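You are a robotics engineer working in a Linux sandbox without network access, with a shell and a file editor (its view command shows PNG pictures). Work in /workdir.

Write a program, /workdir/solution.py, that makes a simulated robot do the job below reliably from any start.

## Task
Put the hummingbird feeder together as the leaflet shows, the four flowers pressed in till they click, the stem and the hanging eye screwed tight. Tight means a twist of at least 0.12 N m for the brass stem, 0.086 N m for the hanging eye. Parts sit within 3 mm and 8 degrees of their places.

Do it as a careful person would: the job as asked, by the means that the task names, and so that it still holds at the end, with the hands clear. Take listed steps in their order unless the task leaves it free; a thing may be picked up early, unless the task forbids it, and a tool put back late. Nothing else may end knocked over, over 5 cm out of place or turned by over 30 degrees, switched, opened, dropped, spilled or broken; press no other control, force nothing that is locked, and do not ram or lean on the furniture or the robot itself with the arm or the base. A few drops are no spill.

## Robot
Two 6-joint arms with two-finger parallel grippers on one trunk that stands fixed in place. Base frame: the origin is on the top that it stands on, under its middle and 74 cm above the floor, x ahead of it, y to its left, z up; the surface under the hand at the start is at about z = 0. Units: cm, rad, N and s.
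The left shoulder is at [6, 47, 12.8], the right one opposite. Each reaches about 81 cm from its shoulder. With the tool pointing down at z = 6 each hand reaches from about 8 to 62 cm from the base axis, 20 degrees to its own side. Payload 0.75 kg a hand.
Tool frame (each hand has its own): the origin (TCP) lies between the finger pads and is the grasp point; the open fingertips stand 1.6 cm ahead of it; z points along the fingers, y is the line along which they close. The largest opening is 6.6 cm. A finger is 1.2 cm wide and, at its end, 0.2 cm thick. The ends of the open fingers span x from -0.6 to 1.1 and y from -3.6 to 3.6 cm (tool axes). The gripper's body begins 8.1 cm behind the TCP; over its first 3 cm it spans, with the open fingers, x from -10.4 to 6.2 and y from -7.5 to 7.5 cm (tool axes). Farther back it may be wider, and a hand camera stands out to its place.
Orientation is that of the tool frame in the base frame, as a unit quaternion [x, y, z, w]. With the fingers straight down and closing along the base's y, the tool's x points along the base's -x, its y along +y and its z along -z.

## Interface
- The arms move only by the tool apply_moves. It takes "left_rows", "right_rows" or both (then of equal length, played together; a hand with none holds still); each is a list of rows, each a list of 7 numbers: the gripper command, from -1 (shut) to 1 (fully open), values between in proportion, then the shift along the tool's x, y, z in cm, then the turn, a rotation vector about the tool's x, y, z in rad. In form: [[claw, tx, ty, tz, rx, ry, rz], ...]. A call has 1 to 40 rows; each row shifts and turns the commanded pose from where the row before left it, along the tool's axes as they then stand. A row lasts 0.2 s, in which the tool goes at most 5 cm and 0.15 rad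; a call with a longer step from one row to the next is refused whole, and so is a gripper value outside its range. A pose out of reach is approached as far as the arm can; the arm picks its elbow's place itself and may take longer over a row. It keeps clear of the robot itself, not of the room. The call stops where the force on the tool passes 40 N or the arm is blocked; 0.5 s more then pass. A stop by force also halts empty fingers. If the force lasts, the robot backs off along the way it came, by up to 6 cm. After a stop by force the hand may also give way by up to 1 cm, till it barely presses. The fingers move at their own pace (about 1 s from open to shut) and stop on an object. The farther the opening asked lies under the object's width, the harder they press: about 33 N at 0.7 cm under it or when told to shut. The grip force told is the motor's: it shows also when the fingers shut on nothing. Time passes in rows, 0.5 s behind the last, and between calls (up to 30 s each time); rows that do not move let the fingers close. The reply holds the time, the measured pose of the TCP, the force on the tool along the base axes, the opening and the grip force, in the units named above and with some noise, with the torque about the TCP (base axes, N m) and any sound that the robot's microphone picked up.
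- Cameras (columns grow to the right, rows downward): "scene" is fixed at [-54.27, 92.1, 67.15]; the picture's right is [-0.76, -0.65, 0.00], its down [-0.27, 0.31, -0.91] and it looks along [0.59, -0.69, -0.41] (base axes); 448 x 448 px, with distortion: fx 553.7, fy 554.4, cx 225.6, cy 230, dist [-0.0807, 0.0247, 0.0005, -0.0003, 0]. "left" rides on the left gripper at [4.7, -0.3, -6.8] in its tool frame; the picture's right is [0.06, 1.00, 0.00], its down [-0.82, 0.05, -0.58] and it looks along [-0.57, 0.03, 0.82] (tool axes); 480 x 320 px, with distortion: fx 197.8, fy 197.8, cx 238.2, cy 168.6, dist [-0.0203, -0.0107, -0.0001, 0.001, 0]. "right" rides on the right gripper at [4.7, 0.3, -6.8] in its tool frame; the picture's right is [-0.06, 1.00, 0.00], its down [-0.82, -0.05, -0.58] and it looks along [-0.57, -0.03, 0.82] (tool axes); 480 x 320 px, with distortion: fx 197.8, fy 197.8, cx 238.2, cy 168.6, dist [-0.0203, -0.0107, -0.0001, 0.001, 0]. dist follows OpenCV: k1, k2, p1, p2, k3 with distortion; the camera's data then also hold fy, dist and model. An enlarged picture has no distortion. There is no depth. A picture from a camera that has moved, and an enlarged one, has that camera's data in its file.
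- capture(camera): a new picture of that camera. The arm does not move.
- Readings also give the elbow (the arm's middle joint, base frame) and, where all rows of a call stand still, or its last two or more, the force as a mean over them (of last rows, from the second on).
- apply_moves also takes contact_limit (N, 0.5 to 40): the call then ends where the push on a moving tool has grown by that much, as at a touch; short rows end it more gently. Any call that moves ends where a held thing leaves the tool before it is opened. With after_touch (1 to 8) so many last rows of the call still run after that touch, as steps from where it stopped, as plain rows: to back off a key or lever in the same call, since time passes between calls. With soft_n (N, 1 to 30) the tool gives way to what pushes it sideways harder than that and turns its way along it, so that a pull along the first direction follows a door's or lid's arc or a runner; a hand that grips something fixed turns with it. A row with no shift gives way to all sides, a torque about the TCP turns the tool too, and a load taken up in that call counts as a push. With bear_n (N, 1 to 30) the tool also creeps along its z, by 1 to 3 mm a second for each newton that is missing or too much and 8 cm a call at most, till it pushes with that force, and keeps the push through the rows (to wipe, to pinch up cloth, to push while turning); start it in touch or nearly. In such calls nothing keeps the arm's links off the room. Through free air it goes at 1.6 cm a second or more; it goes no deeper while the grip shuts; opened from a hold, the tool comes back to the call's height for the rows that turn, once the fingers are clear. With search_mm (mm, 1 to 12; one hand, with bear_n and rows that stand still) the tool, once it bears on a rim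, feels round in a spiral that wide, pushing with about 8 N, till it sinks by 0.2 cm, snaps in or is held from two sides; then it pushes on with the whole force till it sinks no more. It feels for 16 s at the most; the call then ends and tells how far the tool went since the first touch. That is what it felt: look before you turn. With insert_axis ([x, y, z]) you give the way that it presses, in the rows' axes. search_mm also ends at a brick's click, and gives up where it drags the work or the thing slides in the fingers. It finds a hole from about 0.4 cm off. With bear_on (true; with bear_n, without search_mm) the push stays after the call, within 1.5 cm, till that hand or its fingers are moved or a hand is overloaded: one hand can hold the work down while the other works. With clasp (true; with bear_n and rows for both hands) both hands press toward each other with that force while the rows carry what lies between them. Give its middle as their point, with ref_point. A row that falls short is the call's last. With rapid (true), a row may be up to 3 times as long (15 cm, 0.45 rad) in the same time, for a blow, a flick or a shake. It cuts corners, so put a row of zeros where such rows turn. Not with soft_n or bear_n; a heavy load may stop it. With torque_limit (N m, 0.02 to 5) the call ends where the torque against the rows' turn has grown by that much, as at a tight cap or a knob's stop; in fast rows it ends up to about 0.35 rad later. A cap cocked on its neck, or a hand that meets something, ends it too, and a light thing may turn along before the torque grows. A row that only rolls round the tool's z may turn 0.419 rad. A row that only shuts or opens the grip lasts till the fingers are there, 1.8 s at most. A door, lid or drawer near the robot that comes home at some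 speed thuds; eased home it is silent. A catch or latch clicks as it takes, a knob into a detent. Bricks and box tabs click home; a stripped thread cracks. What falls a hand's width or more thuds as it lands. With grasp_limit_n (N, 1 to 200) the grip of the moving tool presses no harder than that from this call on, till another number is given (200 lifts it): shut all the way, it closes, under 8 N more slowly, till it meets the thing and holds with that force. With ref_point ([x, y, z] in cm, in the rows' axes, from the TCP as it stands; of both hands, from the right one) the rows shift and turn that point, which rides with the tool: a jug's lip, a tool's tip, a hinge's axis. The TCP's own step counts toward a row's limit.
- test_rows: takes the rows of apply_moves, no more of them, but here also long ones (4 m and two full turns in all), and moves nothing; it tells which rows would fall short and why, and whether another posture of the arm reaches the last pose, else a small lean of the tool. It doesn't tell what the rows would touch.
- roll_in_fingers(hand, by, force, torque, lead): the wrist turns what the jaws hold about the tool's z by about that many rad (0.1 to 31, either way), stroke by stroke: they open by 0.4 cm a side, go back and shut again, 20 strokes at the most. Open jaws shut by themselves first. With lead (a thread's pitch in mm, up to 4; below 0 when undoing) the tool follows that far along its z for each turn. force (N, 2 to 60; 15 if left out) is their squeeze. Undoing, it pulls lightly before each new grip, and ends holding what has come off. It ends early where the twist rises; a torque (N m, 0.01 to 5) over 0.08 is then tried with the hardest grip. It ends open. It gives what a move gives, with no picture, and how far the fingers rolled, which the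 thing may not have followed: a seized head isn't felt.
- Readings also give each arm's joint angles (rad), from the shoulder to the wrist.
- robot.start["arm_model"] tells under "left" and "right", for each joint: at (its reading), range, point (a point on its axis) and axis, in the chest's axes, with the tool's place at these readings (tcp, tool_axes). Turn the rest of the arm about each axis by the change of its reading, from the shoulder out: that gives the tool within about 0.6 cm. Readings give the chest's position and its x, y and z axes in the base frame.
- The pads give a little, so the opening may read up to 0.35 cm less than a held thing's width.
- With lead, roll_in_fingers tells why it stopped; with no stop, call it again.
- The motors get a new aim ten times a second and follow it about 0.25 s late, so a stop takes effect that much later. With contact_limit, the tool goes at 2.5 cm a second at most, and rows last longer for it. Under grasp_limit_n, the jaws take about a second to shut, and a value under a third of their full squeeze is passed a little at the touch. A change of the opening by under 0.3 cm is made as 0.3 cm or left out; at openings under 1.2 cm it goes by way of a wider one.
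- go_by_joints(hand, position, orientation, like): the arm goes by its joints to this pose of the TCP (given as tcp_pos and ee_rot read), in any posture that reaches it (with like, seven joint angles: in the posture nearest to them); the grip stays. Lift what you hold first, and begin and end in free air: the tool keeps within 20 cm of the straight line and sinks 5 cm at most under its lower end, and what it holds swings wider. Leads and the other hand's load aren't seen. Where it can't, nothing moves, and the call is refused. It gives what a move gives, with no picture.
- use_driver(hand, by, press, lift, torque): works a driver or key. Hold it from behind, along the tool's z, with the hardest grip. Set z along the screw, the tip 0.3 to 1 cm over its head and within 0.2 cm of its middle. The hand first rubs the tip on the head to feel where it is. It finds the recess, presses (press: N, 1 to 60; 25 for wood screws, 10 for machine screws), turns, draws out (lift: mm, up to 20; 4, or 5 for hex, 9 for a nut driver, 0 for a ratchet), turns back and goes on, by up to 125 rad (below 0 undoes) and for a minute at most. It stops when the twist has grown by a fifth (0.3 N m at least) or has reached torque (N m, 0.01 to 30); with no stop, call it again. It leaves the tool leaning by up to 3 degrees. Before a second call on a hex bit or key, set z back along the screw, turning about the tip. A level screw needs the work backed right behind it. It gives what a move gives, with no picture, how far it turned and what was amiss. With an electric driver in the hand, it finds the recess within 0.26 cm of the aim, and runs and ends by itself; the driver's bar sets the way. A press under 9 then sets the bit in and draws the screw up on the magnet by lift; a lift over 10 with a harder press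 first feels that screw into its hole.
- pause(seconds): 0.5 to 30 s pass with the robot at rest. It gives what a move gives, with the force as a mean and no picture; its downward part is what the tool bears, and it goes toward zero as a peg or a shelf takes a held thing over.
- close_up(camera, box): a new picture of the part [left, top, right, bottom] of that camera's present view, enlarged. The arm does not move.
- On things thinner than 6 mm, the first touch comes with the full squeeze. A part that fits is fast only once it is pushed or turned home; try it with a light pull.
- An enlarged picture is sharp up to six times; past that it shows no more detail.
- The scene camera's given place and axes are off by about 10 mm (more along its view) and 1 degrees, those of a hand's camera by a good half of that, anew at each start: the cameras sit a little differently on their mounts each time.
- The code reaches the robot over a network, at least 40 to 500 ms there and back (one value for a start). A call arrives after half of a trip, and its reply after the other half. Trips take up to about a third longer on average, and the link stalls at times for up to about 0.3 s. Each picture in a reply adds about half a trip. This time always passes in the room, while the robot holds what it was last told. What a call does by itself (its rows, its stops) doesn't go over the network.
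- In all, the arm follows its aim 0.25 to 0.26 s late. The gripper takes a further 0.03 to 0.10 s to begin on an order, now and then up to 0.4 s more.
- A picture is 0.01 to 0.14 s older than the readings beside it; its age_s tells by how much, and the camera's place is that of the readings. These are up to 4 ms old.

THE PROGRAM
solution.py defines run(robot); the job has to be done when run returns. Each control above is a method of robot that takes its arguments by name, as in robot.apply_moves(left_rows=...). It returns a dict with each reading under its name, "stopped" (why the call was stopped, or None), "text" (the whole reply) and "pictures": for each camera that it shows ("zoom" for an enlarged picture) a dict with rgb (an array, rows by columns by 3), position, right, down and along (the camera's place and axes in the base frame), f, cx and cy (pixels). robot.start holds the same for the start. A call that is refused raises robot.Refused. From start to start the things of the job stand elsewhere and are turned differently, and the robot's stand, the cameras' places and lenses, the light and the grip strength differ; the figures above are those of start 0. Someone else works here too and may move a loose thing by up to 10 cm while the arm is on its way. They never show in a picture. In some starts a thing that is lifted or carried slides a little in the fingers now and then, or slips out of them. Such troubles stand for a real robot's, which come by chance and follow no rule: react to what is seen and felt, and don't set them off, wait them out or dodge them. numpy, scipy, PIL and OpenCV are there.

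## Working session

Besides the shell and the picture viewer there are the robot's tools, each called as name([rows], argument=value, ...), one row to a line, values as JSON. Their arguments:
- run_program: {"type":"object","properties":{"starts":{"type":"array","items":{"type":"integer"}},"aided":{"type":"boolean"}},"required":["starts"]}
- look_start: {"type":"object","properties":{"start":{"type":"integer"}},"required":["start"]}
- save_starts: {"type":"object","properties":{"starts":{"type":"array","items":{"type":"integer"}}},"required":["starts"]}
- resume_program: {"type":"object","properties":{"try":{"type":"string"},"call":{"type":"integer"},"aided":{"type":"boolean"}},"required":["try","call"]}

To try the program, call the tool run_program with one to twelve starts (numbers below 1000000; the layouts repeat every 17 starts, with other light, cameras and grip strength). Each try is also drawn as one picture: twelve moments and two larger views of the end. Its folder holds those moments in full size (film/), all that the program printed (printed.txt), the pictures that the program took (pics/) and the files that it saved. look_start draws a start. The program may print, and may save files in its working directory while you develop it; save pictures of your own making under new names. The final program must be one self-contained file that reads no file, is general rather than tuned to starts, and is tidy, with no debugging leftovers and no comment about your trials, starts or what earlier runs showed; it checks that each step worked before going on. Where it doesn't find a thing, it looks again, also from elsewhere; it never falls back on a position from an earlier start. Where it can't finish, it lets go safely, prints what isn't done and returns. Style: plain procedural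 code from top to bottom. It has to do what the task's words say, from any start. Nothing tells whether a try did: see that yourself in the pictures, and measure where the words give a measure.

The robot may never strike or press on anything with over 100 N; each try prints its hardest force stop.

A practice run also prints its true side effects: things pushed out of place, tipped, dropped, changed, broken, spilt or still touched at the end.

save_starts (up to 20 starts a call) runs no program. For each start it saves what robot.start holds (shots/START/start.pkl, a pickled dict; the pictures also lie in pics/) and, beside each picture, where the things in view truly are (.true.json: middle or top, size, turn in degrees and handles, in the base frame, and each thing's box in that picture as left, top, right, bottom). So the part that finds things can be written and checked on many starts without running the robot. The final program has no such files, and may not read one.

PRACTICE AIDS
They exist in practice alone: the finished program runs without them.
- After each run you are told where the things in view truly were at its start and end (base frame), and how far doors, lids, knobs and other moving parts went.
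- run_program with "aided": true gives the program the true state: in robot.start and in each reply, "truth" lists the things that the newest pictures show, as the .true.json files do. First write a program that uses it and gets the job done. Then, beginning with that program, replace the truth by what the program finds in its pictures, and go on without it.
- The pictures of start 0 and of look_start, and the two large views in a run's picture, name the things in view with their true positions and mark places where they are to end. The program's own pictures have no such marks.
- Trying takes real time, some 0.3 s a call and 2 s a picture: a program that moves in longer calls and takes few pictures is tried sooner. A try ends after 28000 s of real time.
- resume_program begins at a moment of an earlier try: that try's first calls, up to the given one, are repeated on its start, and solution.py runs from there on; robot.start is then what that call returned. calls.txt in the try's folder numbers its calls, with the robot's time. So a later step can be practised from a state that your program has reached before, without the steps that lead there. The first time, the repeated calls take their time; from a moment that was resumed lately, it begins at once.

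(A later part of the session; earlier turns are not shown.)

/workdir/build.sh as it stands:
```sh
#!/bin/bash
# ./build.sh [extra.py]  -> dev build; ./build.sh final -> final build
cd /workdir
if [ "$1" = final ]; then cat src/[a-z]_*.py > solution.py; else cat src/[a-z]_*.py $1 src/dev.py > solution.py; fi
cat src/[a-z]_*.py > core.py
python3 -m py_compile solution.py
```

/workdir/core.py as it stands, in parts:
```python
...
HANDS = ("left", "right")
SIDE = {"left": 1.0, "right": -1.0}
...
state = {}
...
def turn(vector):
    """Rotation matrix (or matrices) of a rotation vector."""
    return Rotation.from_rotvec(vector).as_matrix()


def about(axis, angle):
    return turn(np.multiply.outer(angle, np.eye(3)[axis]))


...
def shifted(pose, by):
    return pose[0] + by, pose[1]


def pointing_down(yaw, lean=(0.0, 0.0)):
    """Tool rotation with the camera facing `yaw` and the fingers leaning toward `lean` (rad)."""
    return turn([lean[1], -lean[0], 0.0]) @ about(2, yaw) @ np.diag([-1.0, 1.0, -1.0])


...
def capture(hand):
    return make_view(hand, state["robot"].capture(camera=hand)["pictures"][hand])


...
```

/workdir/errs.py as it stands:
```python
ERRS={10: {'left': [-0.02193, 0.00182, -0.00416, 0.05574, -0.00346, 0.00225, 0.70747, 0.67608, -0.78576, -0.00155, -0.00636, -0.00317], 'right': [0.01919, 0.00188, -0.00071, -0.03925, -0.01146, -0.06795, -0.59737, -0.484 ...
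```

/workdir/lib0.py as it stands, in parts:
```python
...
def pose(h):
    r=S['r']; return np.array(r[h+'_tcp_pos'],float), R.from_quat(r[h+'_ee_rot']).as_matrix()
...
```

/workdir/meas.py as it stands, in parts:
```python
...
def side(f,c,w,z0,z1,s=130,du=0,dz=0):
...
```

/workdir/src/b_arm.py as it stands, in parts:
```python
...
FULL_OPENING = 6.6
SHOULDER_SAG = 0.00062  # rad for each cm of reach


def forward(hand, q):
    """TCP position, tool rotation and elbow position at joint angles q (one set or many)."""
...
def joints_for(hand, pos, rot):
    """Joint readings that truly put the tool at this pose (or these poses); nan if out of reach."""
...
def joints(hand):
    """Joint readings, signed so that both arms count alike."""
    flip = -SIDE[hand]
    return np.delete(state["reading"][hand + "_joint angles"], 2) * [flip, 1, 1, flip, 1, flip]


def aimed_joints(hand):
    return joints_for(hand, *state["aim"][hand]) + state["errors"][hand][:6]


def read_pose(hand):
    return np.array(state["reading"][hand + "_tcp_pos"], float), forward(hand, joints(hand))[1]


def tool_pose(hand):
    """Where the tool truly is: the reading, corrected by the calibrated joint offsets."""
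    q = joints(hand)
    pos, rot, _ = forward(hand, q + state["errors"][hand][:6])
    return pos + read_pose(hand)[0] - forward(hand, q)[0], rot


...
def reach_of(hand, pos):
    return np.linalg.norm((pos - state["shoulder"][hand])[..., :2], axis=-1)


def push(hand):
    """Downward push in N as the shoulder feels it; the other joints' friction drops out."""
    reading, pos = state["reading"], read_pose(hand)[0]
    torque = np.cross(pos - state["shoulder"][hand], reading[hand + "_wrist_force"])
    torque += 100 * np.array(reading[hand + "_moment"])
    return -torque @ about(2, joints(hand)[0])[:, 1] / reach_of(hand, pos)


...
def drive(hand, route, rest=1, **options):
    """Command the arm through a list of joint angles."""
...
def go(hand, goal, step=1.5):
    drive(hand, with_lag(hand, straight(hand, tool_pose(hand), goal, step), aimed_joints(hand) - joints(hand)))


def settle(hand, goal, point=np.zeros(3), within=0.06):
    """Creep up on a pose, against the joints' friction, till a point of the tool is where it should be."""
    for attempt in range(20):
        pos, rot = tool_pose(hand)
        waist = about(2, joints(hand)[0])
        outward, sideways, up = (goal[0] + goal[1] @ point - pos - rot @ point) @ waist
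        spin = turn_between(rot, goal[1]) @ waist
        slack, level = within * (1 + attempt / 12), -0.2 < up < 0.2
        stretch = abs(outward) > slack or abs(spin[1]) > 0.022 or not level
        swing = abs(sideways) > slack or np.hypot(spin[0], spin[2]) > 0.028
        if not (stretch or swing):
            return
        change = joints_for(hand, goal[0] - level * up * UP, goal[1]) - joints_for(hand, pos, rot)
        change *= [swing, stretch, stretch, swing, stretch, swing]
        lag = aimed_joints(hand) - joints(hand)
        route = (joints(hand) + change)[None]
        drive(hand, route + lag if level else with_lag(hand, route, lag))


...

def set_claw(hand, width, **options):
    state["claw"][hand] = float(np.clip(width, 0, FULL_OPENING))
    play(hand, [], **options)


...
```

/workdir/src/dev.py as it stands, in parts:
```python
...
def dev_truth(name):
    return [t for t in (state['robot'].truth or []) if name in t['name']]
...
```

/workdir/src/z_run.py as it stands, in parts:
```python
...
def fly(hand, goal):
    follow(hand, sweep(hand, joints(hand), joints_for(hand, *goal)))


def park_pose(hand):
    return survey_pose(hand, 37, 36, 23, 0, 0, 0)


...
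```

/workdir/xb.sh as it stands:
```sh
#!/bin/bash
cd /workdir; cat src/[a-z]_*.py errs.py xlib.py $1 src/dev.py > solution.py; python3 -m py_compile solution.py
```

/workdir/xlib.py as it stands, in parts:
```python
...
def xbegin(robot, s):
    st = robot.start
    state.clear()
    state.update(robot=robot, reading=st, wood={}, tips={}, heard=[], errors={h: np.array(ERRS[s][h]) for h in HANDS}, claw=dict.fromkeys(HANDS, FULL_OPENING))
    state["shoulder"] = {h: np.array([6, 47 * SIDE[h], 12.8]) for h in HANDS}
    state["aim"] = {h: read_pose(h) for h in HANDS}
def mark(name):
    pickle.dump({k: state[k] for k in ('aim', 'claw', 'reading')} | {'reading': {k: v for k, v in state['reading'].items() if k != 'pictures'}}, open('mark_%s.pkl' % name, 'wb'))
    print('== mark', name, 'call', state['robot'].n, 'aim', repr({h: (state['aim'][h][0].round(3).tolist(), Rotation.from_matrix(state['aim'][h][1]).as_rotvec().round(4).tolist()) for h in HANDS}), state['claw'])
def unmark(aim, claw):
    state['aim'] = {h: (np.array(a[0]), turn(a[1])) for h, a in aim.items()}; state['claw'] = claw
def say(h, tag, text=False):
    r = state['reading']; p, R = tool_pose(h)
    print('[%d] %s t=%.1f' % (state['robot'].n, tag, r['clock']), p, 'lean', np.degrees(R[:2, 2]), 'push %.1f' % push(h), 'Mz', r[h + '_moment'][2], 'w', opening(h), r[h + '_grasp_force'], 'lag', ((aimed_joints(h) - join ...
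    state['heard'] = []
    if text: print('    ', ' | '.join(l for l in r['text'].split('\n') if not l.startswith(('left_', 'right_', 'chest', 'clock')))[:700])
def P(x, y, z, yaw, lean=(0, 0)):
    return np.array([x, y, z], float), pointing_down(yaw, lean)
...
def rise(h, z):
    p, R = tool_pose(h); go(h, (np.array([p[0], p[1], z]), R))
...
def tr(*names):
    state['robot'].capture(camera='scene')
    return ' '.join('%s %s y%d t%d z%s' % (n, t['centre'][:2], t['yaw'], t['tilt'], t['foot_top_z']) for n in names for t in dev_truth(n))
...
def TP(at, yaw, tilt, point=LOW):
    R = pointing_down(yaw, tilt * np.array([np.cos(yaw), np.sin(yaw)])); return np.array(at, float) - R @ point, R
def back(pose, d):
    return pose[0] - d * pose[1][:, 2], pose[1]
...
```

View /workdir/m1.png

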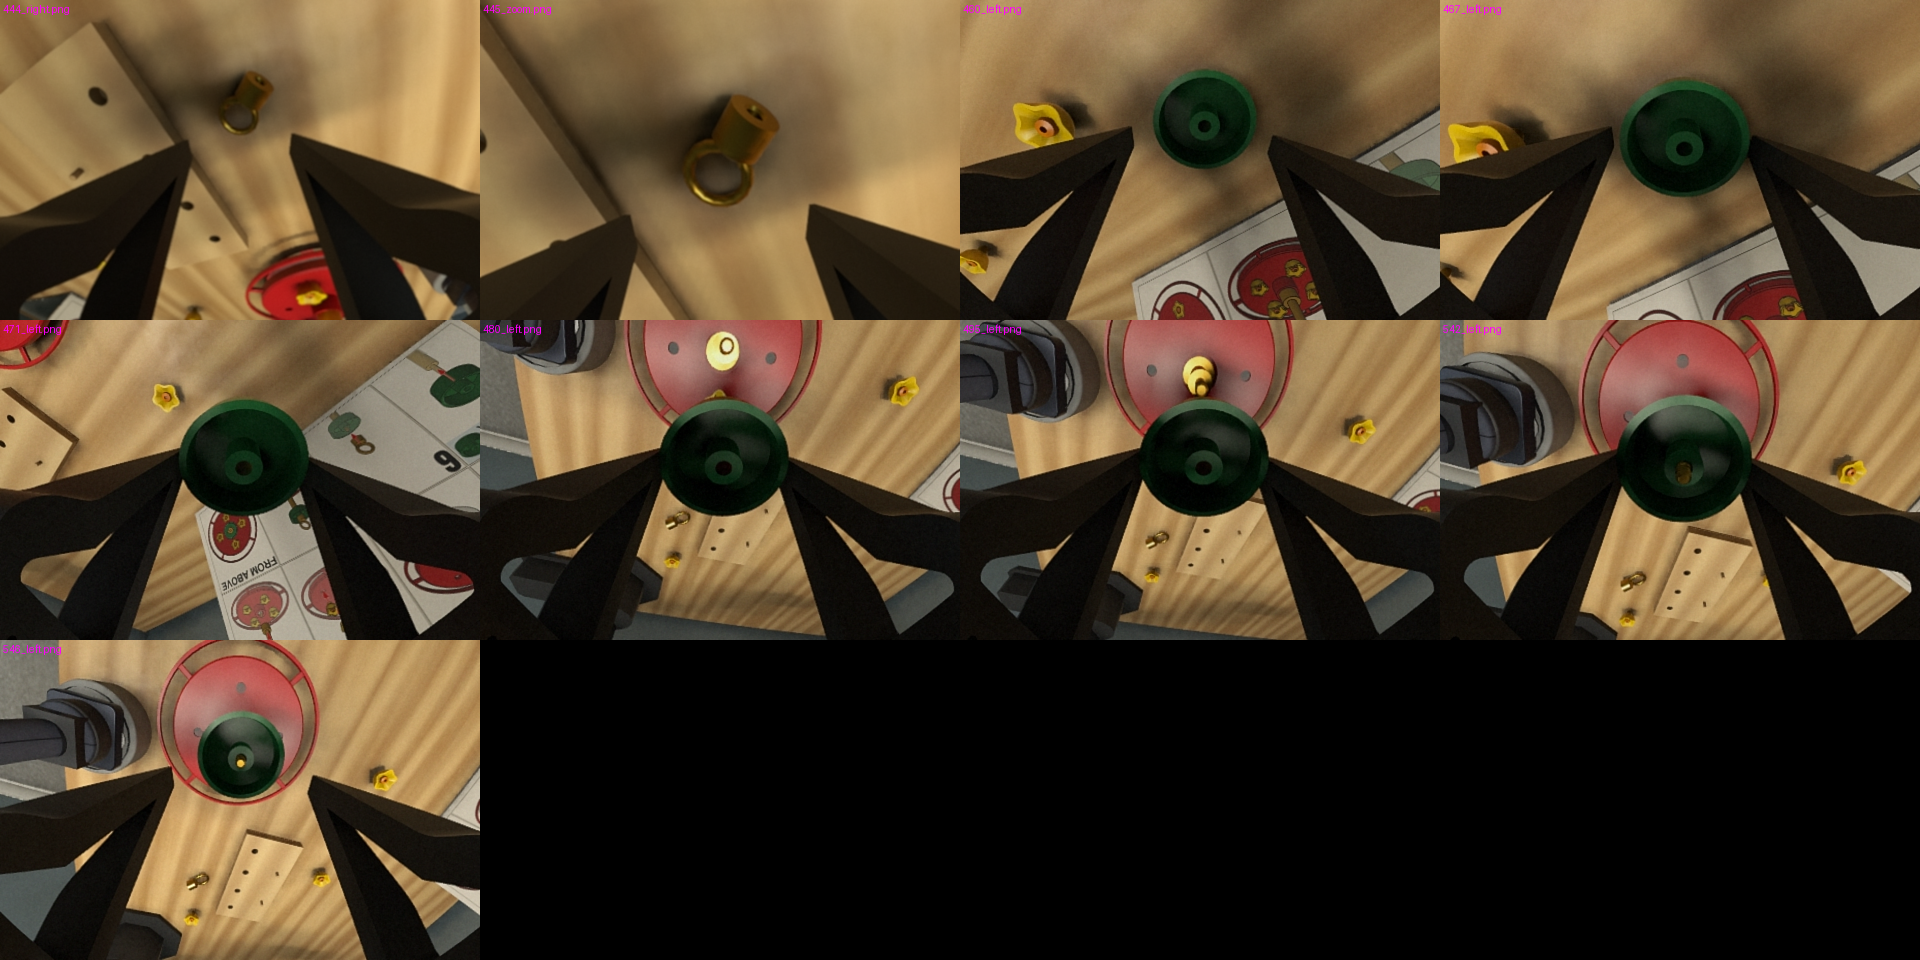

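```bash
cd /workdir && cat lag.py; cat x5.py x6.py x7.py | head -90; for r in 016_start8 017_start8 018_start10; do echo == $r; head -60 runs/$r/printed.txt | cut -c1-200; done
```

```text
import pickle,sys
from core import *
np.set_printoptions(precision=2, suppress=True, linewidth=200)
def series(files):
    D=pickle.load(open(files[0],'rb'));st=D['start']
    state.update(reading=st,errors={h:np.zeros(12) for h in HANDS},shoulder={h:np.array([6,47*SIDE[h],12.8]) for h in HANDS})
    aim={h:read_pose(h) for h in HANDS};out={h:[] for h in HANDS};qp={h:joints(h) for h in HANDS}
    log=sum([pickle.load(open(f,'rb'))['log'] for f in files],[])
    for n,(name,kw,r) in enumerate(log):
        if name!='apply_moves':continue
        state['reading']=r
        for h in HANDS:
            if h+'_rows' not in kw: continue
            p,R=aim[h];c0=joints_for(h,p,R);cl=c0
            for row in kw[h+'_rows']:
                if np.abs(row[1:]).max()>0: cl=joints_for(h,p,R)
                p=p+R@row[1:4];R=R@turn(row[4:])
            aim[h]=p,R
            if r['stopped']: aim[h]=read_pose(h);continue
            c=joints_for(h,p,R);q=joints(h)
            out[h].append((n+1,c-c0,c-cl,q-qp[h],c-q,q,np.array(r[h+'_wrist_force'])));qp[h]=q
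    return out
if __name__=='__main__':
    o=series(sys.argv[2:])
    for n,dc,dl,dq,lag,q,F in o[sys.argv[1]]:
        f=lambda v:' '.join('%5.0f'%x for x in np.clip(v*1000,-999,999))
        print('%3d dc'%n,f(dc),'| dq',f(dq),'| lag',f(lag),'| q',q[1:3],F)
def run(robot):
    xbegin(robot, 8)
    unmark({'left': ([37.262, 35.665, 23.053], [0.0523, 3.1288, -0.0136]), 'right': ([16.865, 0.461, 12.01], [-1.9534, 2.4513, 0.041])}, {'left': 5.5, 'right': 2.4})
    h = 'right'
    spin(h, -2.4 - joints(h)[5]); home = shifted(state['aim'][h], [0, 0, -0.4])
    play(h, [home])
    for i in range(11):
        m0 = state['reading'][h + '_moment'][2], round(q5lag(h), 3)
        set_claw(h, 0); dz(h, -0.7)
        r = spin(h, 4.8, torque_limit=0.1); say(h, 'stroke'); print('    ', m0, r[h + '_moment'], joints(h)[5], round(q5lag(h), 3), tr('stem', 'dish'))
        if r['stopped']: break
        dz(h, 0.7); set_claw(h, 2.6); spin(h, -4.8)
    say(h, 'end', 1)
    mark('s4')
    dz(h, -0.7)
    for i in range(14):
        r = spin(h, 0.05, step=0.06, rest=3); print(joints(h)[5], round(q5lag(h), 3), r[h + '_moment'], force(h), tr('stem', 'dish'), 'heard' in r['text'])
def run(robot):
    xbegin(robot, 8); h = 'right'
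    state['claw'] = {'left': 5.5, 'right': 2.6}
    take_reading(robot.apply_moves(right_rows=[[2 * 2.6 / 6.6 - 1, 0, 0, 0, 0, 0, 0]]))
    # the commanded pose is not known after a resume: take it from the earlier run
    D = np.array([16.865, 0.461, 11.61]); state['aim'][h] = D, turn([-1.9534, 2.4513, 0.041]) @ about(2, -2.39)
    print(tr('stem', 'dish', 'cover'))
    d = dev_truth('stem')[0]['centre']
    settle(h, PP(d[0], d[1], 11.0, yaw_of(h)), PAD); say(h, 'settled')
    set_claw(h, 0); dz(h, -1.1); say(h, 'pressed'); print(tr('stem', 'dish', 'cover'))
    spin_about(h, 1.6)
    for i in range(30):
        r = spin_about(h, 0.1, step=0.06, rest=4); print(joints(h)[5], round(q5lag(h), 3), r[h + '_moment'][2], force(h), opening(h), tr('stem', 'dish'), dev_truth('cover')[0]['yaw'], 'heard' in r['text'])
    for i in range(3):
        r = take_reading(robot.pause(seconds=2)); print(r[h + '_moment'], force(h))
    print(r['text'])
def lagq(h):
    e = state['errors'][h][:6]; p, R = state['aim'][h]
    return joints_for(h, p, R) + e - joints(h)
def f(v): return ' '.join('%5.0f' % x for x in np.clip(v * 1000, -999, 999))
def cmdq(h, q, rest=1, step=1.0):
    return play(h, between(state['aim'][h], forward(h, q)[:2], step), rest=rest)
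def run(robot):
    xbegin(robot, 10)
    for h in HANDS: fly(h, park_pose(h))
    for h in HANDS:
        fly(h, P(24, 3 * SIDE[h], 20, -1.2 * SIDE[h])); print(h, 'flown', f(lagq(h)))
        go(h, P(24, 3 * SIDE[h], 12, -1.2 * SIDE[h])); print('down', f(lagq(h)))
        for i in range(4):
            play(h, [], rest=1); print('rest', f(lagq(h)), force(h))
        for j in range(6):
            for sg in (1, -1):
                out = []
                for i in range(14 if j == 1 else 9):
                    q0 = joints(h); c = q0 + lagq(h); c[j] += 0.004 * sg
                    cmdq(h, c); d = (joints(h) - q0) * 1000
                    out.append('%.0f/%.0f%s' % (lagq(h)[j] * 1000, d[j], '*' * int(np.abs(np.delete(d, j)).max() > 2.5)))
                print('j', j, sg, ' '.join(out))
        fly(h, P(24, 8 * SIDE[h], 22, -1.2 * SIDE[h])); fly(h, park_pose(h))
== 016_start8
[5] stroke t=241.6 [17.43 -0.15 11.47] lean [0.38 0.47] F [ 0.4 -0.4  7.4] w 1.15 24.5 lag [-0.15 -0.06 -0.53] 
     (-0.02, np.float64(0.007)) [-0.22, 0.19, 0.07] 2.389 0.014 stem [17.8, -0.6] y99 t0 z[5.3, 16.7] dish [17.9, -0.6] y17 t0 z[0.0, 5.9]
[12] stroke t=253.3 [17.51 -0.23 11.38] lean [0.31 0.19] F [-1.6 -2.4  7. ] w 1.32 24.9 lag [-0.23  0.02 -0.44] 
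     (-0.03, np.float64(0.003)) [-0.19, -0.01, 0.1] 2.393 0.008 stem [17.5, -0.1] y-175 t0 z[5.2, 16.6] dish [17.5, -0.1] y18 t0 z[0.0, 5.9]
[19] stroke t=265.8 [17.37 -0.12 11.42] lean [0.31 0.42] F [-2.1 -5.3  4.5] w 1.32 25.0 lag [-0.09 -0.09 -0.48] 
     (-0.04, np.float64(-0.006)) [-0.15, 0.05, 0.01] 2.389 0.014 stem [17.5, -0.1] y-88 t0 z[5.1, 16.5] dish [17.5, -0.1] y18 t0 z[0.0, 5.9]
[26] stroke t=277.2 [17.4  -0.13 11.33] lean [0.14 0.17] F [0.6 1.4 8.9] w 1.3 25.0 lag [-0.12 -0.07 -0.39] 
     (0.0, np.float64(0.005)) [-0.36, 0.16, 0.05] 2.395 0.007 stem [17.5, -0.1] y-2 t0 z[5.1, 16.5] dish [17.5, -0.1] y18 t0 z[0.0, 5.9]
[33] stroke t=288.1 [17.35 -0.08 11.45] lean [0.22 0.51] F [1.4 4.3 9.6] w 1.32 25.3 lag [-0.07 -0.12 -0.51] 
     (-0.03, np.float64(0.001)) [0.0, 0.13, 0.04] 2.396 0.007 stem [17.4, -0.1] y83 t0 z[5.0, 16.4] dish [17.4, -0.1] y18 t0 z[0.0, 5.9]
[40] stroke t=299.0 [17.39 -0.13 11.33] lean [0.23 0.56] F [-2.8 -7.5  4.3] w 1.32 25.6 lag [-0.11 -0.07 -0.39] 
     (-0.05, np.float64(-0.002)) [0.23, 0.12, 0.03] 2.395 0.007 stem [17.5, -0.1] y168 t0 z[4.9, 16.3] dish [17.5, -0.1] y17 t0 z[0.0, 5.9]
[47] stroke t=311.3 [17.48 -0.11 11.28] lean [0.35 0.59] F [-1.3 -7.6  2.6] w 1.12 25.2 lag [-0.2  -0.1  -0.34] 
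     (-0.02, np.float64(0.003)) [0.22, 0.0, 0.04] 2.389 0.012 stem [17.9, -0.6] y-99 t0 z[4.8, 16.2] dish [17.9, -0.6] y68 t0 z[0.0, 5.9]
   [54] stopped: stopped in row 3 (right hand): the held thing left the tool; the commanded pose is now the measured one
[54] stroke t=320.9 [17.63 -0.22 11.06] lean [ 0.38 -0.01] F [1.3 5.6 2.6] w 0.0 17.0 lag [0. 0. 0.] 
     (0.0, np.float64(0.003)) [-0.24, -0.02, 0.03] -1.466 0.0 stem [14.9, 0.3] y-101 t0 z[4.8, 16.2] dish [14.9, 0.3] y72 t0 z[0.0, 5.9]
[55] end t=320.9 [17.63 -0.22 11.06] lean [ 0.38 -0.01] F [1.3 5.6 2.6] w 0.0 17.0 lag [0. 0. 0.] 
     right joints allow a turn about the tool's z of: [4.538, -1.571] | stopped in row 3 (right hand): the held thing left the tool; the commanded pose is now the measured one
== mark s4 call 55 aim {'left': ([37.262, 35.665, 23.053], [0.0523, 3.1288, -0.0136]), 'right': ([17.21, 0.45, 11.02], [-3.075, 0.5224, -0.0022])} {'left': 5.5, 'right': 0.0}
-1.422 0.006 [-0.07, -0.06, 0.08] [1.1 3.  2.5] stem [14.9, 0.4] y-101 t0 z[4.8, 16.2] dish [14.9, 0.4] y72 t0 z[0.0, 5.9] False
-1.37 0.004 [-0.07, 0.11, 0.04] [0.9 1.  2.7] stem [14.9, 0.5] y-100 t0 z[4.8, 16.2] dish [14.9, 0.5] y72 t0 z[0.0, 5.9] False
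-1.323 0.007 [0.2, -0.06, 0.1] [0.3 1.9 2.5] stem [14.9, 0.6] y-100 t0 z[4.8, 16.2] dish [14.9, 0.6] y72 t0 z[0.0, 5.9] False
-1.271 0.005 [-0.08, 0.12, 0.0] [0.5 0.1 1.9] stem [14.9, 0.7] y-100 t0 z[4.8, 16.2] dish [14.9, 0.7] y72 t0 z[0.0, 5.9] False
-1.222 0.004 [0.27, -0.13, 0.07] [-0.9 -7.3 -0.6] stem [14.9, 0.7] y-100 t0 z[4.8, 16.2] dish [14.9, 0.7] y72 t0 z[0.0, 5.9] False
-1.171 0.003 [0.31, -0.13, 0.06] [ -2.  -14.   -3.1] stem [14.9, 0.7] y-100 t0 z[4.8, 16.2] dish [14.9, 0.7] y72 t0 z[0.0, 5.9] False
-1.122 0.005 [0.31, 0.0, 0.03] [ -0.8 -10.3  -1.9] stem [14.8, 0.8] y-100 t0 z[4.8, 16.2] dish [14.9, 0.7] y72 t0 z[0.0, 5.9] False
-1.075 0.007 [0.17, 0.01, 0.07] [-0.4 -6.2 -0.3] stem [14.8, 0.8] y-100 t0 z[4.8, 16.2] dish [14.8, 0.8] y72 t0 z[0.0, 5.9] False
-1.025 0.007 [0.29, -0.09, 0.09] [-0.7 -3.8 -0.2] stem [14.8, 0.9] y-100 t0 z[4.8, 16.2] dish [14.8, 0.9] y72 t0 z[0.0, 5.9] False
-0.965 -0.0 [0.29, 0.06, -0.03] [-1.6 -9.6 -1.9] stem [14.8, 1.0] y-100 t0 z[4.8, 16.2] dish [14.8, 1.0] y72 t0 z[0.0, 5.9] False
-0.929 0.011 [-0.01, -0.05, 0.1] [ 0.  -1.9  0.5] stem [14.7, 1.1] y-100 t0 z[4.8, 16.2] dish [14.7, 1.0] y72 t0 z[0.0, 5.9] False
-0.874 0.006 [0.29, 0.09, 0.03] [ 0.3 -3.5  0.7] stem [14.7, 1.1] y-100 t0 z[4.8, 16.2] dish [14.7, 1.1] y73 t0 z[0.0, 5.9] False
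-0.82 0.002 [0.15, 0.03, 0.07] [-0.1 -1.7  0.1] stem [14.7, 1.2] y-100 t0 z[4.8, 16.2] dish [14.7, 1.2] y73 t0 z[0.0, 5.9] False
-0.773 0.008 [0.29, 0.05, 0.04] [ 0.1 -2.5  0.2] stem [14.7, 1.3] y-100 t0 z[4.8, 16.2] dish [14.7, 1.3] y73 t0 z[0.0, 5.9] False
real 157 cpu 1
== 017_start8
stem [17.2, -0.6] y174 t0 z[4.9, 16.3] dish [17.2, -0.6] y83 t0 z[0.0, 5.9] cover [17.1, -0.5] y111 t0 z[2.1, 4.8]
[8] settled t=311.9 [16.94 -0.75 11.08] lean [0.11 0.06] F [ 0.8  0.3 -6.3] w 2.6 0.1 lag [-0.15  0.35  1.77] 
[10] pressed t=314.3 [16.98 -0.5  11.12] lean [0.44 1.46] F [ 2.3 11.8  6.1] w 1.32 24.6 lag [-0.19  0.1   0.62] 
stem [17.2, -0.3] y174 t0 z[4.9, 16.3] dish [17.2, -0.3] y83 t0 z[0.0, 5.9] cover [17.2, -0.3] y111 t0 z[2.1, 4.8]
-0.702 0.015 0.03 [ -4.7 -16.1  -6.3] 1.32 stem [17.1, -0.3] y77 t1 z[5.1, 16.6] dish [17.0, -0.1] y15 t1 z[0.1, 6.4] 43.0 False
-0.595 0.009 0.05 [ 0.  -3.2 -0.6] 1.32 stem [17.2, -0.2] y71 t2 z[5.1, 16.6] dish [17.1, 0.0] y9 t2 z[0.1, 6.4] 37.0 False
-0.499 0.012 0.03 [-1.  -5.7 -2.5] 1.32 stem [17.1, -0.2] y66 t2 z[5.1, 16.6] dish [17.1, 0.0] y4 t2 z[0.0, 6.4] 32.0 False
-0.398 0.011 0.04 [ -3.9 -13.4  -3.8] 1.32 stem [17.1, -0.2] y60 t2 z[5.1, 16.6] dish [17.1, 0.0] y-2 t2 z[0.1, 6.5] 26.0 False
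-0.298 0.012 0.04 [-0.5 -6.1 -2.1] 1.32 stem [17.1, -0.2] y54 t2 z[5.1, 16.6] dish [17.1, 0.0] y-8 t2 z[0.0, 6.5] 20.0 False
-0.197 0.011 0.0 [ 0.2 -2.6 -0.2] 1.32 stem [17.1, -0.2] y48 t2 z[5.1, 16.6] dish [17.1, 0.1] y-13 t2 z[0.0, 6.5] 15.0 False
-0.099 0.01 0.06 [-2.2 -9.8 -2.7] 1.32 stem [17.1, -0.2] y43 t2 z[5.1, 16.6] dish [17.1, 0.0] y-19 t2 z[0.0, 6.5] 9.0 False
0.003 0.009 0.0 [-1.4 -5.9 -2. ] 1.32 stem [17.1, -0.1] y37 t2 z[5.0, 16.6] dish [17.1, 0.1] y-25 t2 z[-0.1, 6.5] 3.0 False
0.098 0.012 0.01 [-1.7 -5.6 -1.8] 1.32 stem [17.1, -0.1] y31 t2 z[5.0, 16.6] dish [17.0, 0.1] y-31 t2 z[-0.1, 6.5] -2.0 False
0.199 0.012 0.04 [1.2 1.4 0.8] 1.32 stem [17.1, -0.1] y25 t2 z[5.0, 16.5] dish [17.1, 0.2] y-36 t2 z[-0.1, 6.4] -8.0 False
0.291 0.016 0.03 [-0.1 -2.  -0.3] 1.32 stem [17.1, -0.2] y20 t2 z[5.0, 16.5] dish [17.1, 0.0] y-42 t2 z[-0.1, 6.4] -14.0 False
0.393 0.016 0.01 [1.3 5.9 3.2] 1.32 stem [17.2, -0.1] y14 t1 z[5.0, 16.5] dish [17.3, 0.1] y-46 t1 z[-0.1, 6.3] -17.0 False
0.489 0.018 0.04 [-0.2  3.1 -0.4] 1.32 stem [17.1, -0.2] y9 t1 z[5.0, 16.4] dish [17.1, 0.0] y-51 t1 z[-0.1, 6.2] -23.0 False
0.592 0.016 0.04 [1.4 4.5 1.5] 1.32 stem [17.2, -0.1] y3 t1 z[5.0, 16.4] dish [17.2, 0.0] y-52 t1 z[-0.1, 6.2] -24.0 False
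0.696 0.01 0.04 [ 0.7  0.2 -2. ] 1.32 stem [17.2, -0.2] y-3 t1 z[5.0, 16.4] dish [17.2, -0.1] y-52 t1 z[0.0, 6.1] -24.0 False
0.785 0.021 0.08 [0.9 2.2 0.4] 1.32 stem [17.2, -0.1] y-8 t1 z[4.9, 16.4] dish [17.2, 0.0] y-53 t1 z[0.0, 6.1] -25.0 False
0.887 0.018 0.06 [-1.3 -0.6 -0.4] 1.32 stem [17.2, -0.1] y-14 t1 z[4.9, 16.4] dish [17.2, 0.0] y-53 t1 z[0.0, 6.1] -25.0 False
0.984 0.019 0.06 [0.2 2.6 0.8] 1.32 stem [17.2, -0.1] y-20 t1 z[4.9, 16.3] dish [17.2, 0.0] y-53 t1 z[0.0, 6.1] -25.0 False
1.08 0.024 0.06 [2.5 8.7 2.7] 1.32 stem [17.2, -0.1] y-25 t0 z[4.9, 16.3] dish [17.2, 0.0] y-53 t0 z[0.0, 6.0] -25.0 False
1.187 0.016 0.04 [ 1.2  2.1 -1.2] 1.32 stem [17.2, -0.1] y-31 t0 z[4.9, 16.3] dish [17.2, -0.1] y-56 t0 z[0.0, 6.0] -28.0 False
1.29 0.017 0.08 [1.9 4.5 0.3] 1.32 stem [17.2, -0.1] y-37 t0 z[4.9, 16.3] dish [17.2, -0.1] y-57 t0 z[0.0, 6.0] -29.0 False
1.389 0.017 0.08 [0.7 1.9 0.5] 1.32 stem [17.2, -0.1] y-43 t0 z[4.9, 16.3] dish [17.2, -0.1] y-57 t0 z[0.0, 5.9] -29.0 False
1.484 0.022 0.07 [-0.5 -1.  -2.1] 1.32 stem [17.2, -0.1] y-48 t0 z[4.9, 16.3] dish [17.2, -0.1] y-57 t0 z[0.0, 5.9] -29.0 False
1.583 0.021 0.1 [-0.1 -0.3 -1.2] 1.32 stem [17.2, -0.1] y-54 t0 z[4.9, 16.3] dish [17.2, 0.0] y-57 t0 z[0.0, 5.9] -29.0 False
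1.688 0.016 0.04 [0.7 4.6 0.7] 1.32 stem [17.2, 0.0] y-60 t0 z[4.9, 16.3] dish [17.2, 0.0] y-57 t0 z[0.0, 5.9] -29.0 False
1.789 0.017 0.05 [ 3.  12.7  4.6] 1.32 stem [17.2, 0.0] y-66 t0 z[4.9, 16.3] dish [17.2, 0.0] y-57 t0 z[0.0, 5.9] -29.0 False
1.885 0.018 0.08 [-0.4  0.  -2.3] 1.32 stem [17.2, 0.0] y-72 t0 z[4.9, 16.3] dish [17.2, 0.0] y-57 t0 z[0.0, 5.9] -29.0 False
1.986 0.02 0.03 [ 3.3 11.8  4.9] 1.32 stem [17.2, 0.0] y-77 t0 z[4.9, 16.3] dish [17.2, 0.0] y-57 t0 z[0.0, 5.9] -29.0 False
2.089 0.016 0.01 [ 3.2 12.1  3.8] 1.32 stem [17.2, 0.0] y-83 t0 z[4.9, 16.3] dish [17.2, 0.0] y-58 t0 z[0.0, 5.9] -29.0 False
2.192 0.014 0.04 [ 4.1 14.5  7. ] 1.32 stem [17.2, 0.0] y-89 t0 z[4.9, 16.3] dish [17.2, 0.0] y-58 t0 z[0.0, 5.9] -29.0 False
[-0.4, 0.17, 0.05] [ 4.2 11.8  4.2]
[-0.34, 0.19, 0.03] [ 2.8 10.5  3.5]
[-0.28, 0.19, 0.02] [3.  8.9 3. ]
clock: 383.5
left_tcp_pos: [37.27, 35.77, 23.1]
left_ee_rot: [0.018, 1.0, -0.012, 0.008]
left_wrist_force: [0.8, 0.9, -0.2]
left_mean force: [0.02, -0.13, -0.15]
left_moment: [0.02, 0.05, 0.01]
left_grip_width: 5.55
left_grasp_force: 0.0
left_joint angles: [0.333, -0.105, 0.0, 1.682, 0.019, 1.543, 0.297]
left_elbow: [8.6, 46.1, 43.31]
right_tcp_pos: [16.83, 0.4, 11.03]
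right_ee_rot: [0.413, 0.91, 0.025, -0.008]
right_wrist_force: [3.0, 8.9, 3.0]
right_mean force: [2.74, 9.74, 2.74]
right_moment: [-0.28, 0.19, 0.02]
right_grip_width: 1.32
right_grasp_force: 25.3
right_joint angles: [1.344, 0.443, 0.0, 1.34, 0.007, 1.306, 2.192]
right_elbow: [10.1, -29.2, 37.27]
chest position: [0.0, 0.0, 12.79]
chest axes: [[1.0, 0.0, 0.0], [0.0, 1.0, 0.0], [0.0, 0.0, 1.0]]
real 112 cpu 1
== 018_start10
left flown    -4     0     1    -5     0     3
down    -1     5    13    -9    -7     0
rest    -1     5    13    -9    -7     0 [ 2.4 -2.5  5.5]
rest     1     5    11    -9    -7     0 [ 2.2 -2.2  4.9]
rest     1     3    11    -9    -7     0 [ 1.2 -1.7  5.2]
rest     1     3    11    -9    -7     0 [ 1.2 -0.6  3.7]
j 0 1 5/0 4/5 4/4* 3/5* 5/2* 2/7* 5/1 7/2 2/9
j 0 -1 -2/0 -1/-5 -1/-4 -3/-2 -4/-3 -1/-7 -1/-4 -4/-1 -4/-4
j 1 1 2/0 6/0* 4/6* 5/3 5/4 6/3 5/5 3/6 6/1 5/5 0/9* 2/2 4/2* 1/7
j 1 -1 -4/1 -8/0 -12/0* -16/0 -20/0 -23/-1 -27/0 -31/0 -33/-2 -33/-4* -36/-1 -34/-6* -37/-1 -37/-4
j 2 1 13/0 9/8* 13/0 10/7 12/2 11/5 13/2 13/4 16/1
j 2 -1 12/0 8/0 5/-1 1/0 6/-9* 4/-2* 0/0* -2/-2 2/-8
j 3 1 -8/5 -4/0 -7/7 -3/0 -6/7 -9/7 -5/0 -8/7* -4/0
j 3 -1 -8/0 -12/0 -9/-7 -13/0 -10/-7 -14/0 -11/-7 -6/-9 -10/0
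j 4 1 -1/5* 3/0 7/0 1/10* 5/0 -0/9 2/2 6/0 5/5*
j 4 -1 -1/2 2/-7 -2/0 -4/-2 -6/-2 -10/0 -0/-14 -4/0 -5/-3
j 5 1 6/0 3/7* 7/0 7/4 11/0 3/12* 7/0 8/3 12/0
j 5 -1 8/0 4/0 0/0 3/-7 -1/0 -2/-3* 1/-7 -3/0 2/-9
right flown    -1     9    -6     4    -1    -2
down    -1     9    12     7    -6     3
rest    -1     9    12     7    -6     3 [0.6 2.5 4.2]
rest    -1     9    10     7    -6     3 [-0.1  1.6  5. ]
rest    -1     9    10     7    -6     3 [-0.7  1.5  4.6]
rest    -1     9    10     7    -6     3 [-0.6  0.1  4. ]
j 0 1 3/0 3/4* 0/7 -1/5 0/3* 0/4 1/3 -1/6 0/3
j 0 -1 -4/0 -5/-3* -3/-6* -2/-5* -4/-2* -3/-5 -4/-3 -4/-4 -5/-3
j 1 1 8/0* 10/2 11/3 13/2 14/3 12/6* 13/3 12/5 14/2 9/9* 13/0 7/10* 11/0 13/2
j 1 -1 9/0 5/0* -1/2 -5/0* -9/0 -11/-2 -15/0 -19/0 -23/0 -27/0 -29/-2 -33/0 -35/-2* -29/-10*
j 2 1 7/4 11/0 7/8 11/0 11/4 10/5 14/0 7/11 10/1
j 2 -1 6/0 2/0* -1/-1 2/-7 -0/-2* -2/-2 1/-7* -0/-3 -4/0*
j 3 1 11/0 14/1* 12/6 15/1 10/9* 14/0 9/9* 11/2 15/0
j 3 -1 11/0 7/0 3/0* 5/-6 1/0 4/-7* -0/0 1/-5 4/-7
j 4 1 6/0 5/5* 9/0 1/12 5/0 9/0 3/10 7/0 4/7
j 4 -1 -2/2 -4/-2 -8/0 -2/-10 -4/-2 -8/0 -10/-2 -6/-8 -8/-2
j 5 1 1/0 -3/8 1/0 -2/7* 2/0 -1/7 3/0 1/6 4/1
j 5 -1 0/0 -4/0 2/-10* -2/0 -6/0 -8/-2* -12/0 0/-16* -4/0
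real 269 cpu 1
```

```bash
cd /workdir && cat > x13.py <<'EOF'
def f(v): return ' '.join('%4.0f' % x for x in np.clip(v * 1000, -999, 999))
def run(robot):
    xbegin(robot, 10); rng = np.random.default_rng(0)
    for h in HANDS: fly(h, park_pose(h))
    for h in ('right',):
        fly(h, P(24, 8 * SIDE[h], 22, -1.2 * SIDE[h])); go(h, P(24, 8 * SIDE[h], 17, -1.2 * SIDE[h]))
        c0 = aimed_joints(h)
        for name, mask, seq in (('1row', [0, 0, 0, 1, 1, 0], [-20]), ('2rows', [0, 0, 0, 1, 1, 0], [-20, -20]), ('ramp', [0, 0, 0, 1, 1, 0], [-20, -20, -10]), ('degauss', [0, 0, 0, 1, 1, 0], [-16, -16, 12, 12]),
                           ('all', [.5, 0, .8, 1, 1, 1], [-20, -20])):
            L = []; E = []; D = []
            mask = np.array(mask)
            for i in range(12):
                c = c0 + mask * rng.uniform(-0.008, 0.008, 6); q0 = joints(h)
                drive(h, [c + mask * s / 1000 for s in seq] + [c])
                L.append(c - joints(h)); D.append((joints(h) - q0) * (mask == 0))
                q = joints(h); E.append((forward(h, c)[0] - read_pose(h)[0]) @ about(2, q[0]))
            L, E, D = map(np.array, (L, E, D))
            print(name, 'lag mean', f(L.mean(0)), 'std', (L.std(0) * 1000).round(1), 'pos std', E.std(0), 'others', f(np.abs(D).max(0)))
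            print('   q3', f(L[:, 3]), '| q4', f(L[:, 4]))
            print('   out', f(E[:, 0] / 10), '| side', f(E[:, 1] / 10))
EOF
./xb.sh x13.py
```

```text
(no output)
```

run_program(starts=[10], aided=true)

```text
start 10: the program ran to its end; ended at 124 s after 64 calls; force stops 0; side effects: none; picture: runs/024_start10/film.png
truly, at the start (base frame, cm): nectar dish middle [28.5, 10.6, 3.0], turned 154.0 degrees; feeder cover middle [31.3, 41.4, 1.4], turned -100.0 degrees; ant moat middle [43.1, 6.4, 1.0], turned 172.0 degrees; feeder flower middle [26.2, -4.5, 1.1], turned -30.0 degrees; feeder flower middle [13.8, -19.8, 1.1], turned -19.0 degrees; feeder flower middle [44.3, -10.6, 1.1], turned -151.0 degrees; feeder flower middle [35.3, -3.6, 1.1], turned -101.0 degrees; brass stem middle [31.1, -15.7, 7.3], turned 95.0 degrees; hanging eye middle [15.2, -0.8, 0.7], turned 180.0 degrees; small drying block middle [28.7, -20.0, 1.3], turned -85.0 degrees; feeder leaflet middle [60.4, 3.8, 13.3], turned -96.0 degrees
truly, at the end (base frame, cm): nectar dish middle [28.5, 10.6, 3.0], turned 154.0 degrees; feeder cover middle [31.3, 41.4, 1.4], turned -100.0 degrees; ant moat middle [43.1, 6.4, 1.0], turned 172.0 degrees; feeder flower middle [26.2, -4.5, 1.1], turned -30.0 degrees; feeder flower middle [13.8, -19.8, 1.1], turned -19.0 degrees; feeder flower middle [44.3, -10.6, 1.1], turned -151.0 degrees; feeder flower middle [35.3, -3.6, 1.1], turned -101.0 degrees; brass stem middle [31.1, -15.7, 7.3], turned 95.0 degrees; hanging eye middle [15.2, -0.8, 0.7], turned 180.0 degrees; small drying block middle [28.7, -20.0, 1.3], turned -85.0 degrees; feeder leaflet middle [60.4, 3.8, 13.3], turned -96.0 degrees
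1row lag mean   -2    7    1   10    5   -3 std [0.5 0.5 3.1 2.7 1.8 1.4] pos std [0.06 0.06 0.12] others    1    4    5    0    0    4
   q3   12    8   14    6   13    5    8   12    6   10   10    9 | q4    2    4    8    7    7    7    3    5    5    5    8    4
   out  -22  -14  -11   -6   -5   -5    2   -3   -3   -2   -9   -2 | side   17    9   16    2   13    5   11   13   -1    5    6    3
2rows lag mean   -3    4   -1   10    5   -2 std [1.  0.6 1.  1.7 3.3 2. ] pos std [0.06 0.04 0.03] others    2    2    2    0    0    2
   q3    9   10   12   11    7    8   12    8    9   11   11   10 | q4    4    3    3    1    7   -1    6   10    9    9    7    8
   out    1    3   -1    1  -12    6   -4  -13   -6  -10   -4   -4 | side    0    6   13    9    7    5    8   -3    4    5   11    6
ramp lag mean   -4    3   -0    9    4   -4 std [0.7 0.9 0.9 2.4 3.4 1.1] pos std [0.07 0.05 0.03] others    2    2    2    0    0    3
   q3    7   11    8    7   11   11   13    7    9    6    6   11 | q4   10    1    5    3   -3   -1    4    6    5    5    7    3
   out   -9   11   -1    3   11    5   -4   -8   -6   -8  -11   -1 | side    1    8    3   -2    3    2    8   -3   -1   -6   -7    2
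degauss lag mean   -3    1    3    3   -7   -4 std [0.9 0.9 1.4 1.4 2.8 2. ] pos std [0.06 0.04 0.03] others    2    2    2    0    0    7
   q3    1    4   -0    1    3    4    2    3    4    5    2    4 | q4   -5   -8   -5   -8  -12  -12   -4   -9   -6   -5   -5  -11
   out   13   18   11   15   18   19    1   13    7    7   10   21 | side  -20   -9  -19  -10   -7   -8  -10   -8  -10   -6  -12   -7
all lag mean   -2   -0    8   10    2   -1 std [1.5 0.5 3.  2.2 2.5 1.9] pos std [0.05 0.04 0.09] others    0    1    0    0    0    0
   q3    9   10   11    6    9    8   13   14    8    8   10   12 | q4    4   -5    1    4    3    4    2    1    1    3    6    4
   out  -13  -15  -23  -21  -11  -13  -24  -25  -24  -23  -17  -25 | side   10   16   17    4   10    5    9    8   16    7   11    5
real 105 cpu 1
```

```bash
cd /workdir && python3 - <<'EOF'
import re
s=open('src/b_arm.py').read()
a=s.index('def settle('); b=s.index('def set_claw(')
new='''def raised(hand, pose, by):
    """The pose that the shoulder alone lifts this one to."""
    q = joints_for(hand, *pose) + state["errors"][hand][:6]
    q[1] -= by / reach_of(hand, pose[0])
    return forward(hand, q)[:2]


def landing(hand, point, height):
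    """The pose that the shoulder alone takes the tool to, for a point of it to be at this height."""
    pos, rot = tool_pose(hand)
    shoulder, waist = state["shoulder"][hand], about(2, joints(hand)[0] + state["errors"][hand][0])
    outward, _, up = (pos + rot @ point - shoulder) @ waist
    swing = turn(waist[:, 1] * (np.arctan2(up, outward) - np.arcsin((height - shoulder[2]) / np.hypot(up, outward))))
    return shoulder + swing @ (pos - shoulder), swing @ rot


def settle(hand, goal, point, within=0.07):
    """Set all joints but the shoulder so that a point of the tool will land on its goal. The joints stick,
    so each try jogs them loose and lets them arrive from the same side."""
    target = goal[0] + goal[1] @ point
    for attempt in range(14):
        pos, rot = landing(hand, point, target[2])
        off = joints_for(hand, *goal) - joints_for(hand, pos, rot)
        off[1] = 0
        if np.linalg.norm(pos + rot @ point - target) < within * (1 + attempt / 10) and abs(off).max() < 0.02:
            return
        if attempt:
            state["trail"][hand] += off / min(attempt, 2)
        aim = joints(hand) + off + state["trail"][hand]
        aim[1] = aimed_joints(hand)[1]
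        drive(hand, [aim + JOG, aim + JOG, aim])


def sink(hand, point, height, limit, step=0.15):
    """Lower a point of the tool by the shoulder alone, which keeps it from straying.
    False if the hand bears with limit N before it is at that height."""
    for _ in range(50):
        pos, rot = tool_pose(hand)
        gap = (pos + rot @ point)[2] - height
        if gap < 0.07 or push(hand) >= limit:
            break
        aim = aimed_joints(hand)
        aim[1] = max(aim[1], joints(hand)[1] - 0.008) + min(step, max(0.7 * gap, 0.1)) / reach_of(hand, pos)
        drive(hand, [aim])
    return gap < 0.07


'''
s=s[:a]+new+s[b:]
s=s.replace('SHOULDER_SAG = 0.00062  # rad for each cm of reach\n','SHOULDER_SAG = 0.0008  # rad for each cm of reach\nJOG = np.array([0.008, 0, -0.014, -0.02, 0.022, 0.02])  # frees the joints and hardly moves the TCP\n')
open('src/b_arm.py','w').write(s)
s=open('xlib.py').read()
s=s.replace('state["aim"] = {h: read_pose(h) for h in HANDS}\n','state["aim"] = {h: read_pose(h) for h in HANDS}; state["trail"] = {h: -JOG / 4 for h in HANDS}\n',1)
open('xlib.py','w').write(s)
EOF
./build.sh; python3 - <<'EOF'
import sys; sys.path.insert(0,'/workdir')
from core import *
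state.update(errors={h:np.zeros(12) for h in HANDS},shoulder={h:np.array([6,47*SIDE[h],12.8]) for h in HANDS})
for p in ([17,0,5],[17,0,19],[20,-25,3]):
    q=joints_for('right',np.array(p,float),pointing_down(1.3)); print(q.round(2),((forward('right',q+JOG)[0]-p)@about(2,q[0])).round(2))
EOF
cat > x14.py <<'EOF'
def come(h, g, point, clear, tag):
    n = state['robot'].n
    go(h, raised(h, g, clear)); settle(h, g, point); n1 = state['robot'].n - n
    p, R = landing(h, point, (g[0] + g[1] @ point)[2]); e0 = p + R @ point - g[0] - g[1] @ point
    return n1, e0
def land(h, g, point, clear, tag, limit=11, step=0.8, below=0):
    n1, e0 = come(h, g, point, clear, tag); state['robot'].capture(camera=h); n = state['robot'].n
    ok = sink(h, point, (g[0] + g[1] @ point)[2] - below, limit, step); p, R = tool_pose(h)
    print(tag, 'settle calls', n1, e0, 'sink calls', state['robot'].n - n, ok, 'err', p + R @ point - g[0] - g[1] @ point, 'push %.1f' % push(h))
def eye_pose():
    tr(); t = dev_truth('eye')[0]; return np.array(t['centre']), np.radians(t['yaw']), t['tilt']
def run(robot):
    xbegin(robot, 8)
    unmark({'left': ([37.056, 35.739, 23.736], [0.052, 3.1092, -0.0239]), 'right': ([37.39, -35.402, 23.042], [0.0728, 3.1234, 0.0217])}, {'left': 6.6, 'right': 4.6})
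    h = 'right'; a = np.radians(36); TIP = np.array([0.3, 0, 1.5])
    b = np.array([15.34, -24.17, 0.45]); g = TP(b, a, 0, TIP)
    fly(h, shifted(g, [0, 0, 16])); set_claw(h, 4.0); land(h, g, TIP, 2.5, 'pick')
    set_claw(h, 0, grasp_limit_n=20); say(h, 'shut'); rise(h, 18); robot.capture(camera=h); print(tr('eye'))
    b = np.array([40, -33, 0.5]); w = np.arctan2(14, 34); a = w + np.pi / 2; g = TP(b, a, 0, TIP)
    fly(h, shifted(g, [0, 0, 16])); land(h, g, TIP, 1.5, 'put', step=0.4); set_claw(h, 4.0); rise(h, 10); print(tr('eye'))
    c, yaw, t = eye_pose(); a = yaw - np.pi / 2; print('heading', a, w + np.pi / 2)
    d = np.array([np.cos(a), np.sin(a), 0]); b = c - 1.3 * d; b[2] = 1.11
    GR = np.array([0.3, 0, 0.85])
    g = TP(b, a, -0.66, GR); print(joints_for(h, *g))
    fly(h, shifted(g, [0, 0, 8])); land(h, g, GR, 2.5, 'tilt pick'); robot.capture(camera=h)
    set_claw(h, 0); say(h, 'shut'); rise(h, 8); robot.capture(camera=h); print(tr('eye'))
    g = TP([b[0], b[1], 1.05], a, 0.87, GR); print(joints_for(h, *g))
    fly(h, shifted(g, [0, 0, 6])); print(tr('eye')); land(h, g, GR, 1.5, 'stand', step=0.3, below=0.2); robot.capture(camera=h); print(tr('eye'))
    set_claw(h, 4.5); print(tr('eye')); robot.capture(camera=h); go(h, back(tool_pose(h), 6)); rise(h, 12); print(tr('eye'))
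    mark('standing')
EOF
./xb.sh x14.py
```

```text
[1.34 0.53 1.41 0.   1.2  0.04] [-0.01  0.01  0.4 ]
[1.34 0.44 1.07 0.   1.63 0.04] [-0.18 -0.01  0.42]
[ 1.   -0.07  2.38  0.    0.83 -0.3 ] [ 0.12 -0.09  0.32]
```

resume_program(try="023_start8", call=497, aided=true)

```text
start 8: the program ran to its end; ended at 746 s after 71 calls; force stops 0; side effects: none; picture: runs/025_start8/film.png
truly, at the start (base frame, cm): nectar dish middle [22.5, 2.6, 3.0], turned 28.0 degrees; feeder cover middle [26.5, 31.3, 1.4], turned 6.0 degrees; ant moat middle [42.6, 10.6, 1.0], turned -81.0 degrees; feeder flower middle [37.7, -15.6, 1.1], turned -121.0 degrees; feeder flower middle [39.1, -9.7, 1.1], turned 122.0 degrees; feeder flower middle [36.9, 4.2, 1.1], turned -101.0 degrees; feeder flower middle [17.1, -33.9, 1.1], turned 50.0 degrees; brass stem middle [29.3, -16.5, 7.3], turned 90.0 degrees; hanging eye middle [16.4, -23.4, 0.7], turned 126.0 degrees; feeder leaflet middle [61.5, 12.7, 13.3], turned -90.0 degrees; small drying block middle [26.5, -20.5, 1.3], turned -90.0 degrees
truly, at the end (base frame, cm): nectar dish middle [15.7, 4.1, 3.0], turned -9.0 degrees; feeder cover middle [15.7, 4.1, 3.5], turned -76.0 degrees; ant moat middle [15.7, 4.1, 14.3], turned -113.0 degrees; feeder flower middle [37.7, -15.6, 1.1], turned -121.0 degrees; feeder flower middle [16.9, -0.5, 3.4], turned 123.0 degrees; feeder flower middle [36.9, 4.2, 1.1], turned -101.0 degrees; feeder flower middle [17.1, -33.9, 1.1], turned 50.0 degrees; brass stem middle [15.7, 4.1, 10.5], turned 128.0 degrees; hanging eye middle [40.7, -32.6, 2.2], turned -149.0 degrees; small drying block middle [26.5, -20.5, 1.3], turned -90.0 degrees; feeder leaflet middle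 [61.5, 12.7, 13.3], turned -90.0 degrees
pick settle calls 5 [0.01 0.07 0.  ] sink calls 5 True err [-0.03 -0.02 -0.13] push 0.7
[14] shut t=672.1 [ 15.55 -24.     1.82] lean [0.21 0.01] push 2.4 Mz 0.02 w 1.85 18.2 lag [-3  0  0  3 -4 -5] []
eye [16.3, -23.7] y124 t104 z[14.7, 18.1]
put settle calls 2 [0.06 0.02 0.  ] sink calls 5 True err [ 0.07 -0.05  0.03] push 3.7
eye [39.8, -31.8] y-159 t104 z[-1.0, 2.4]
heading -4.34586983746588 1.9614033704925833
[ 0.73  0.42  1.9  -0.66  1.16 -0.78]
tilt pick settle calls 1 [ 0.03 -0.05 -0.  ] sink calls 5 True err [-0.04 -0.09 -0.01] push 4.0
[40] shut t=709.6 [ 39.92 -32.4    1.52] lean [ 12.51 -33.11] push 4.6 Mz 0.01 w 1.9 18.6 lag [ 0 -1 -3 -4  1  2] []
eye [40.0, -31.7] y-161 t104 z[5.0, 8.5]
[-0.01  0.49  1.89  0.83  1.28 -2.36]
eye [40.4, -32.3] y-149 t15 z[5.6, 10.4]
stand settle calls 4 [-0.05  0.06  0.  ] sink calls 12 False err [ 0.02  0.07 -0.07] push 11.5
eye [40.6, -32.2] y-150 t14 z[-0.1, 4.7]
eye [40.7, -32.6] y-149 t0 z[0.0, 4.3]
eye [40.7, -32.6] y-149 t0 z[0.0, 4.3]
== mark standing call 71 aim {'left': ([37.056, 35.739, 23.736], [0.052, 3.1092, -0.0239]), 'right': ([42.497, -37.331, 13.436], [-2.0115, 1.4636, 0.9265])} {'left': 6.6, 'right': 4.5}
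real 106 cpu 1
```

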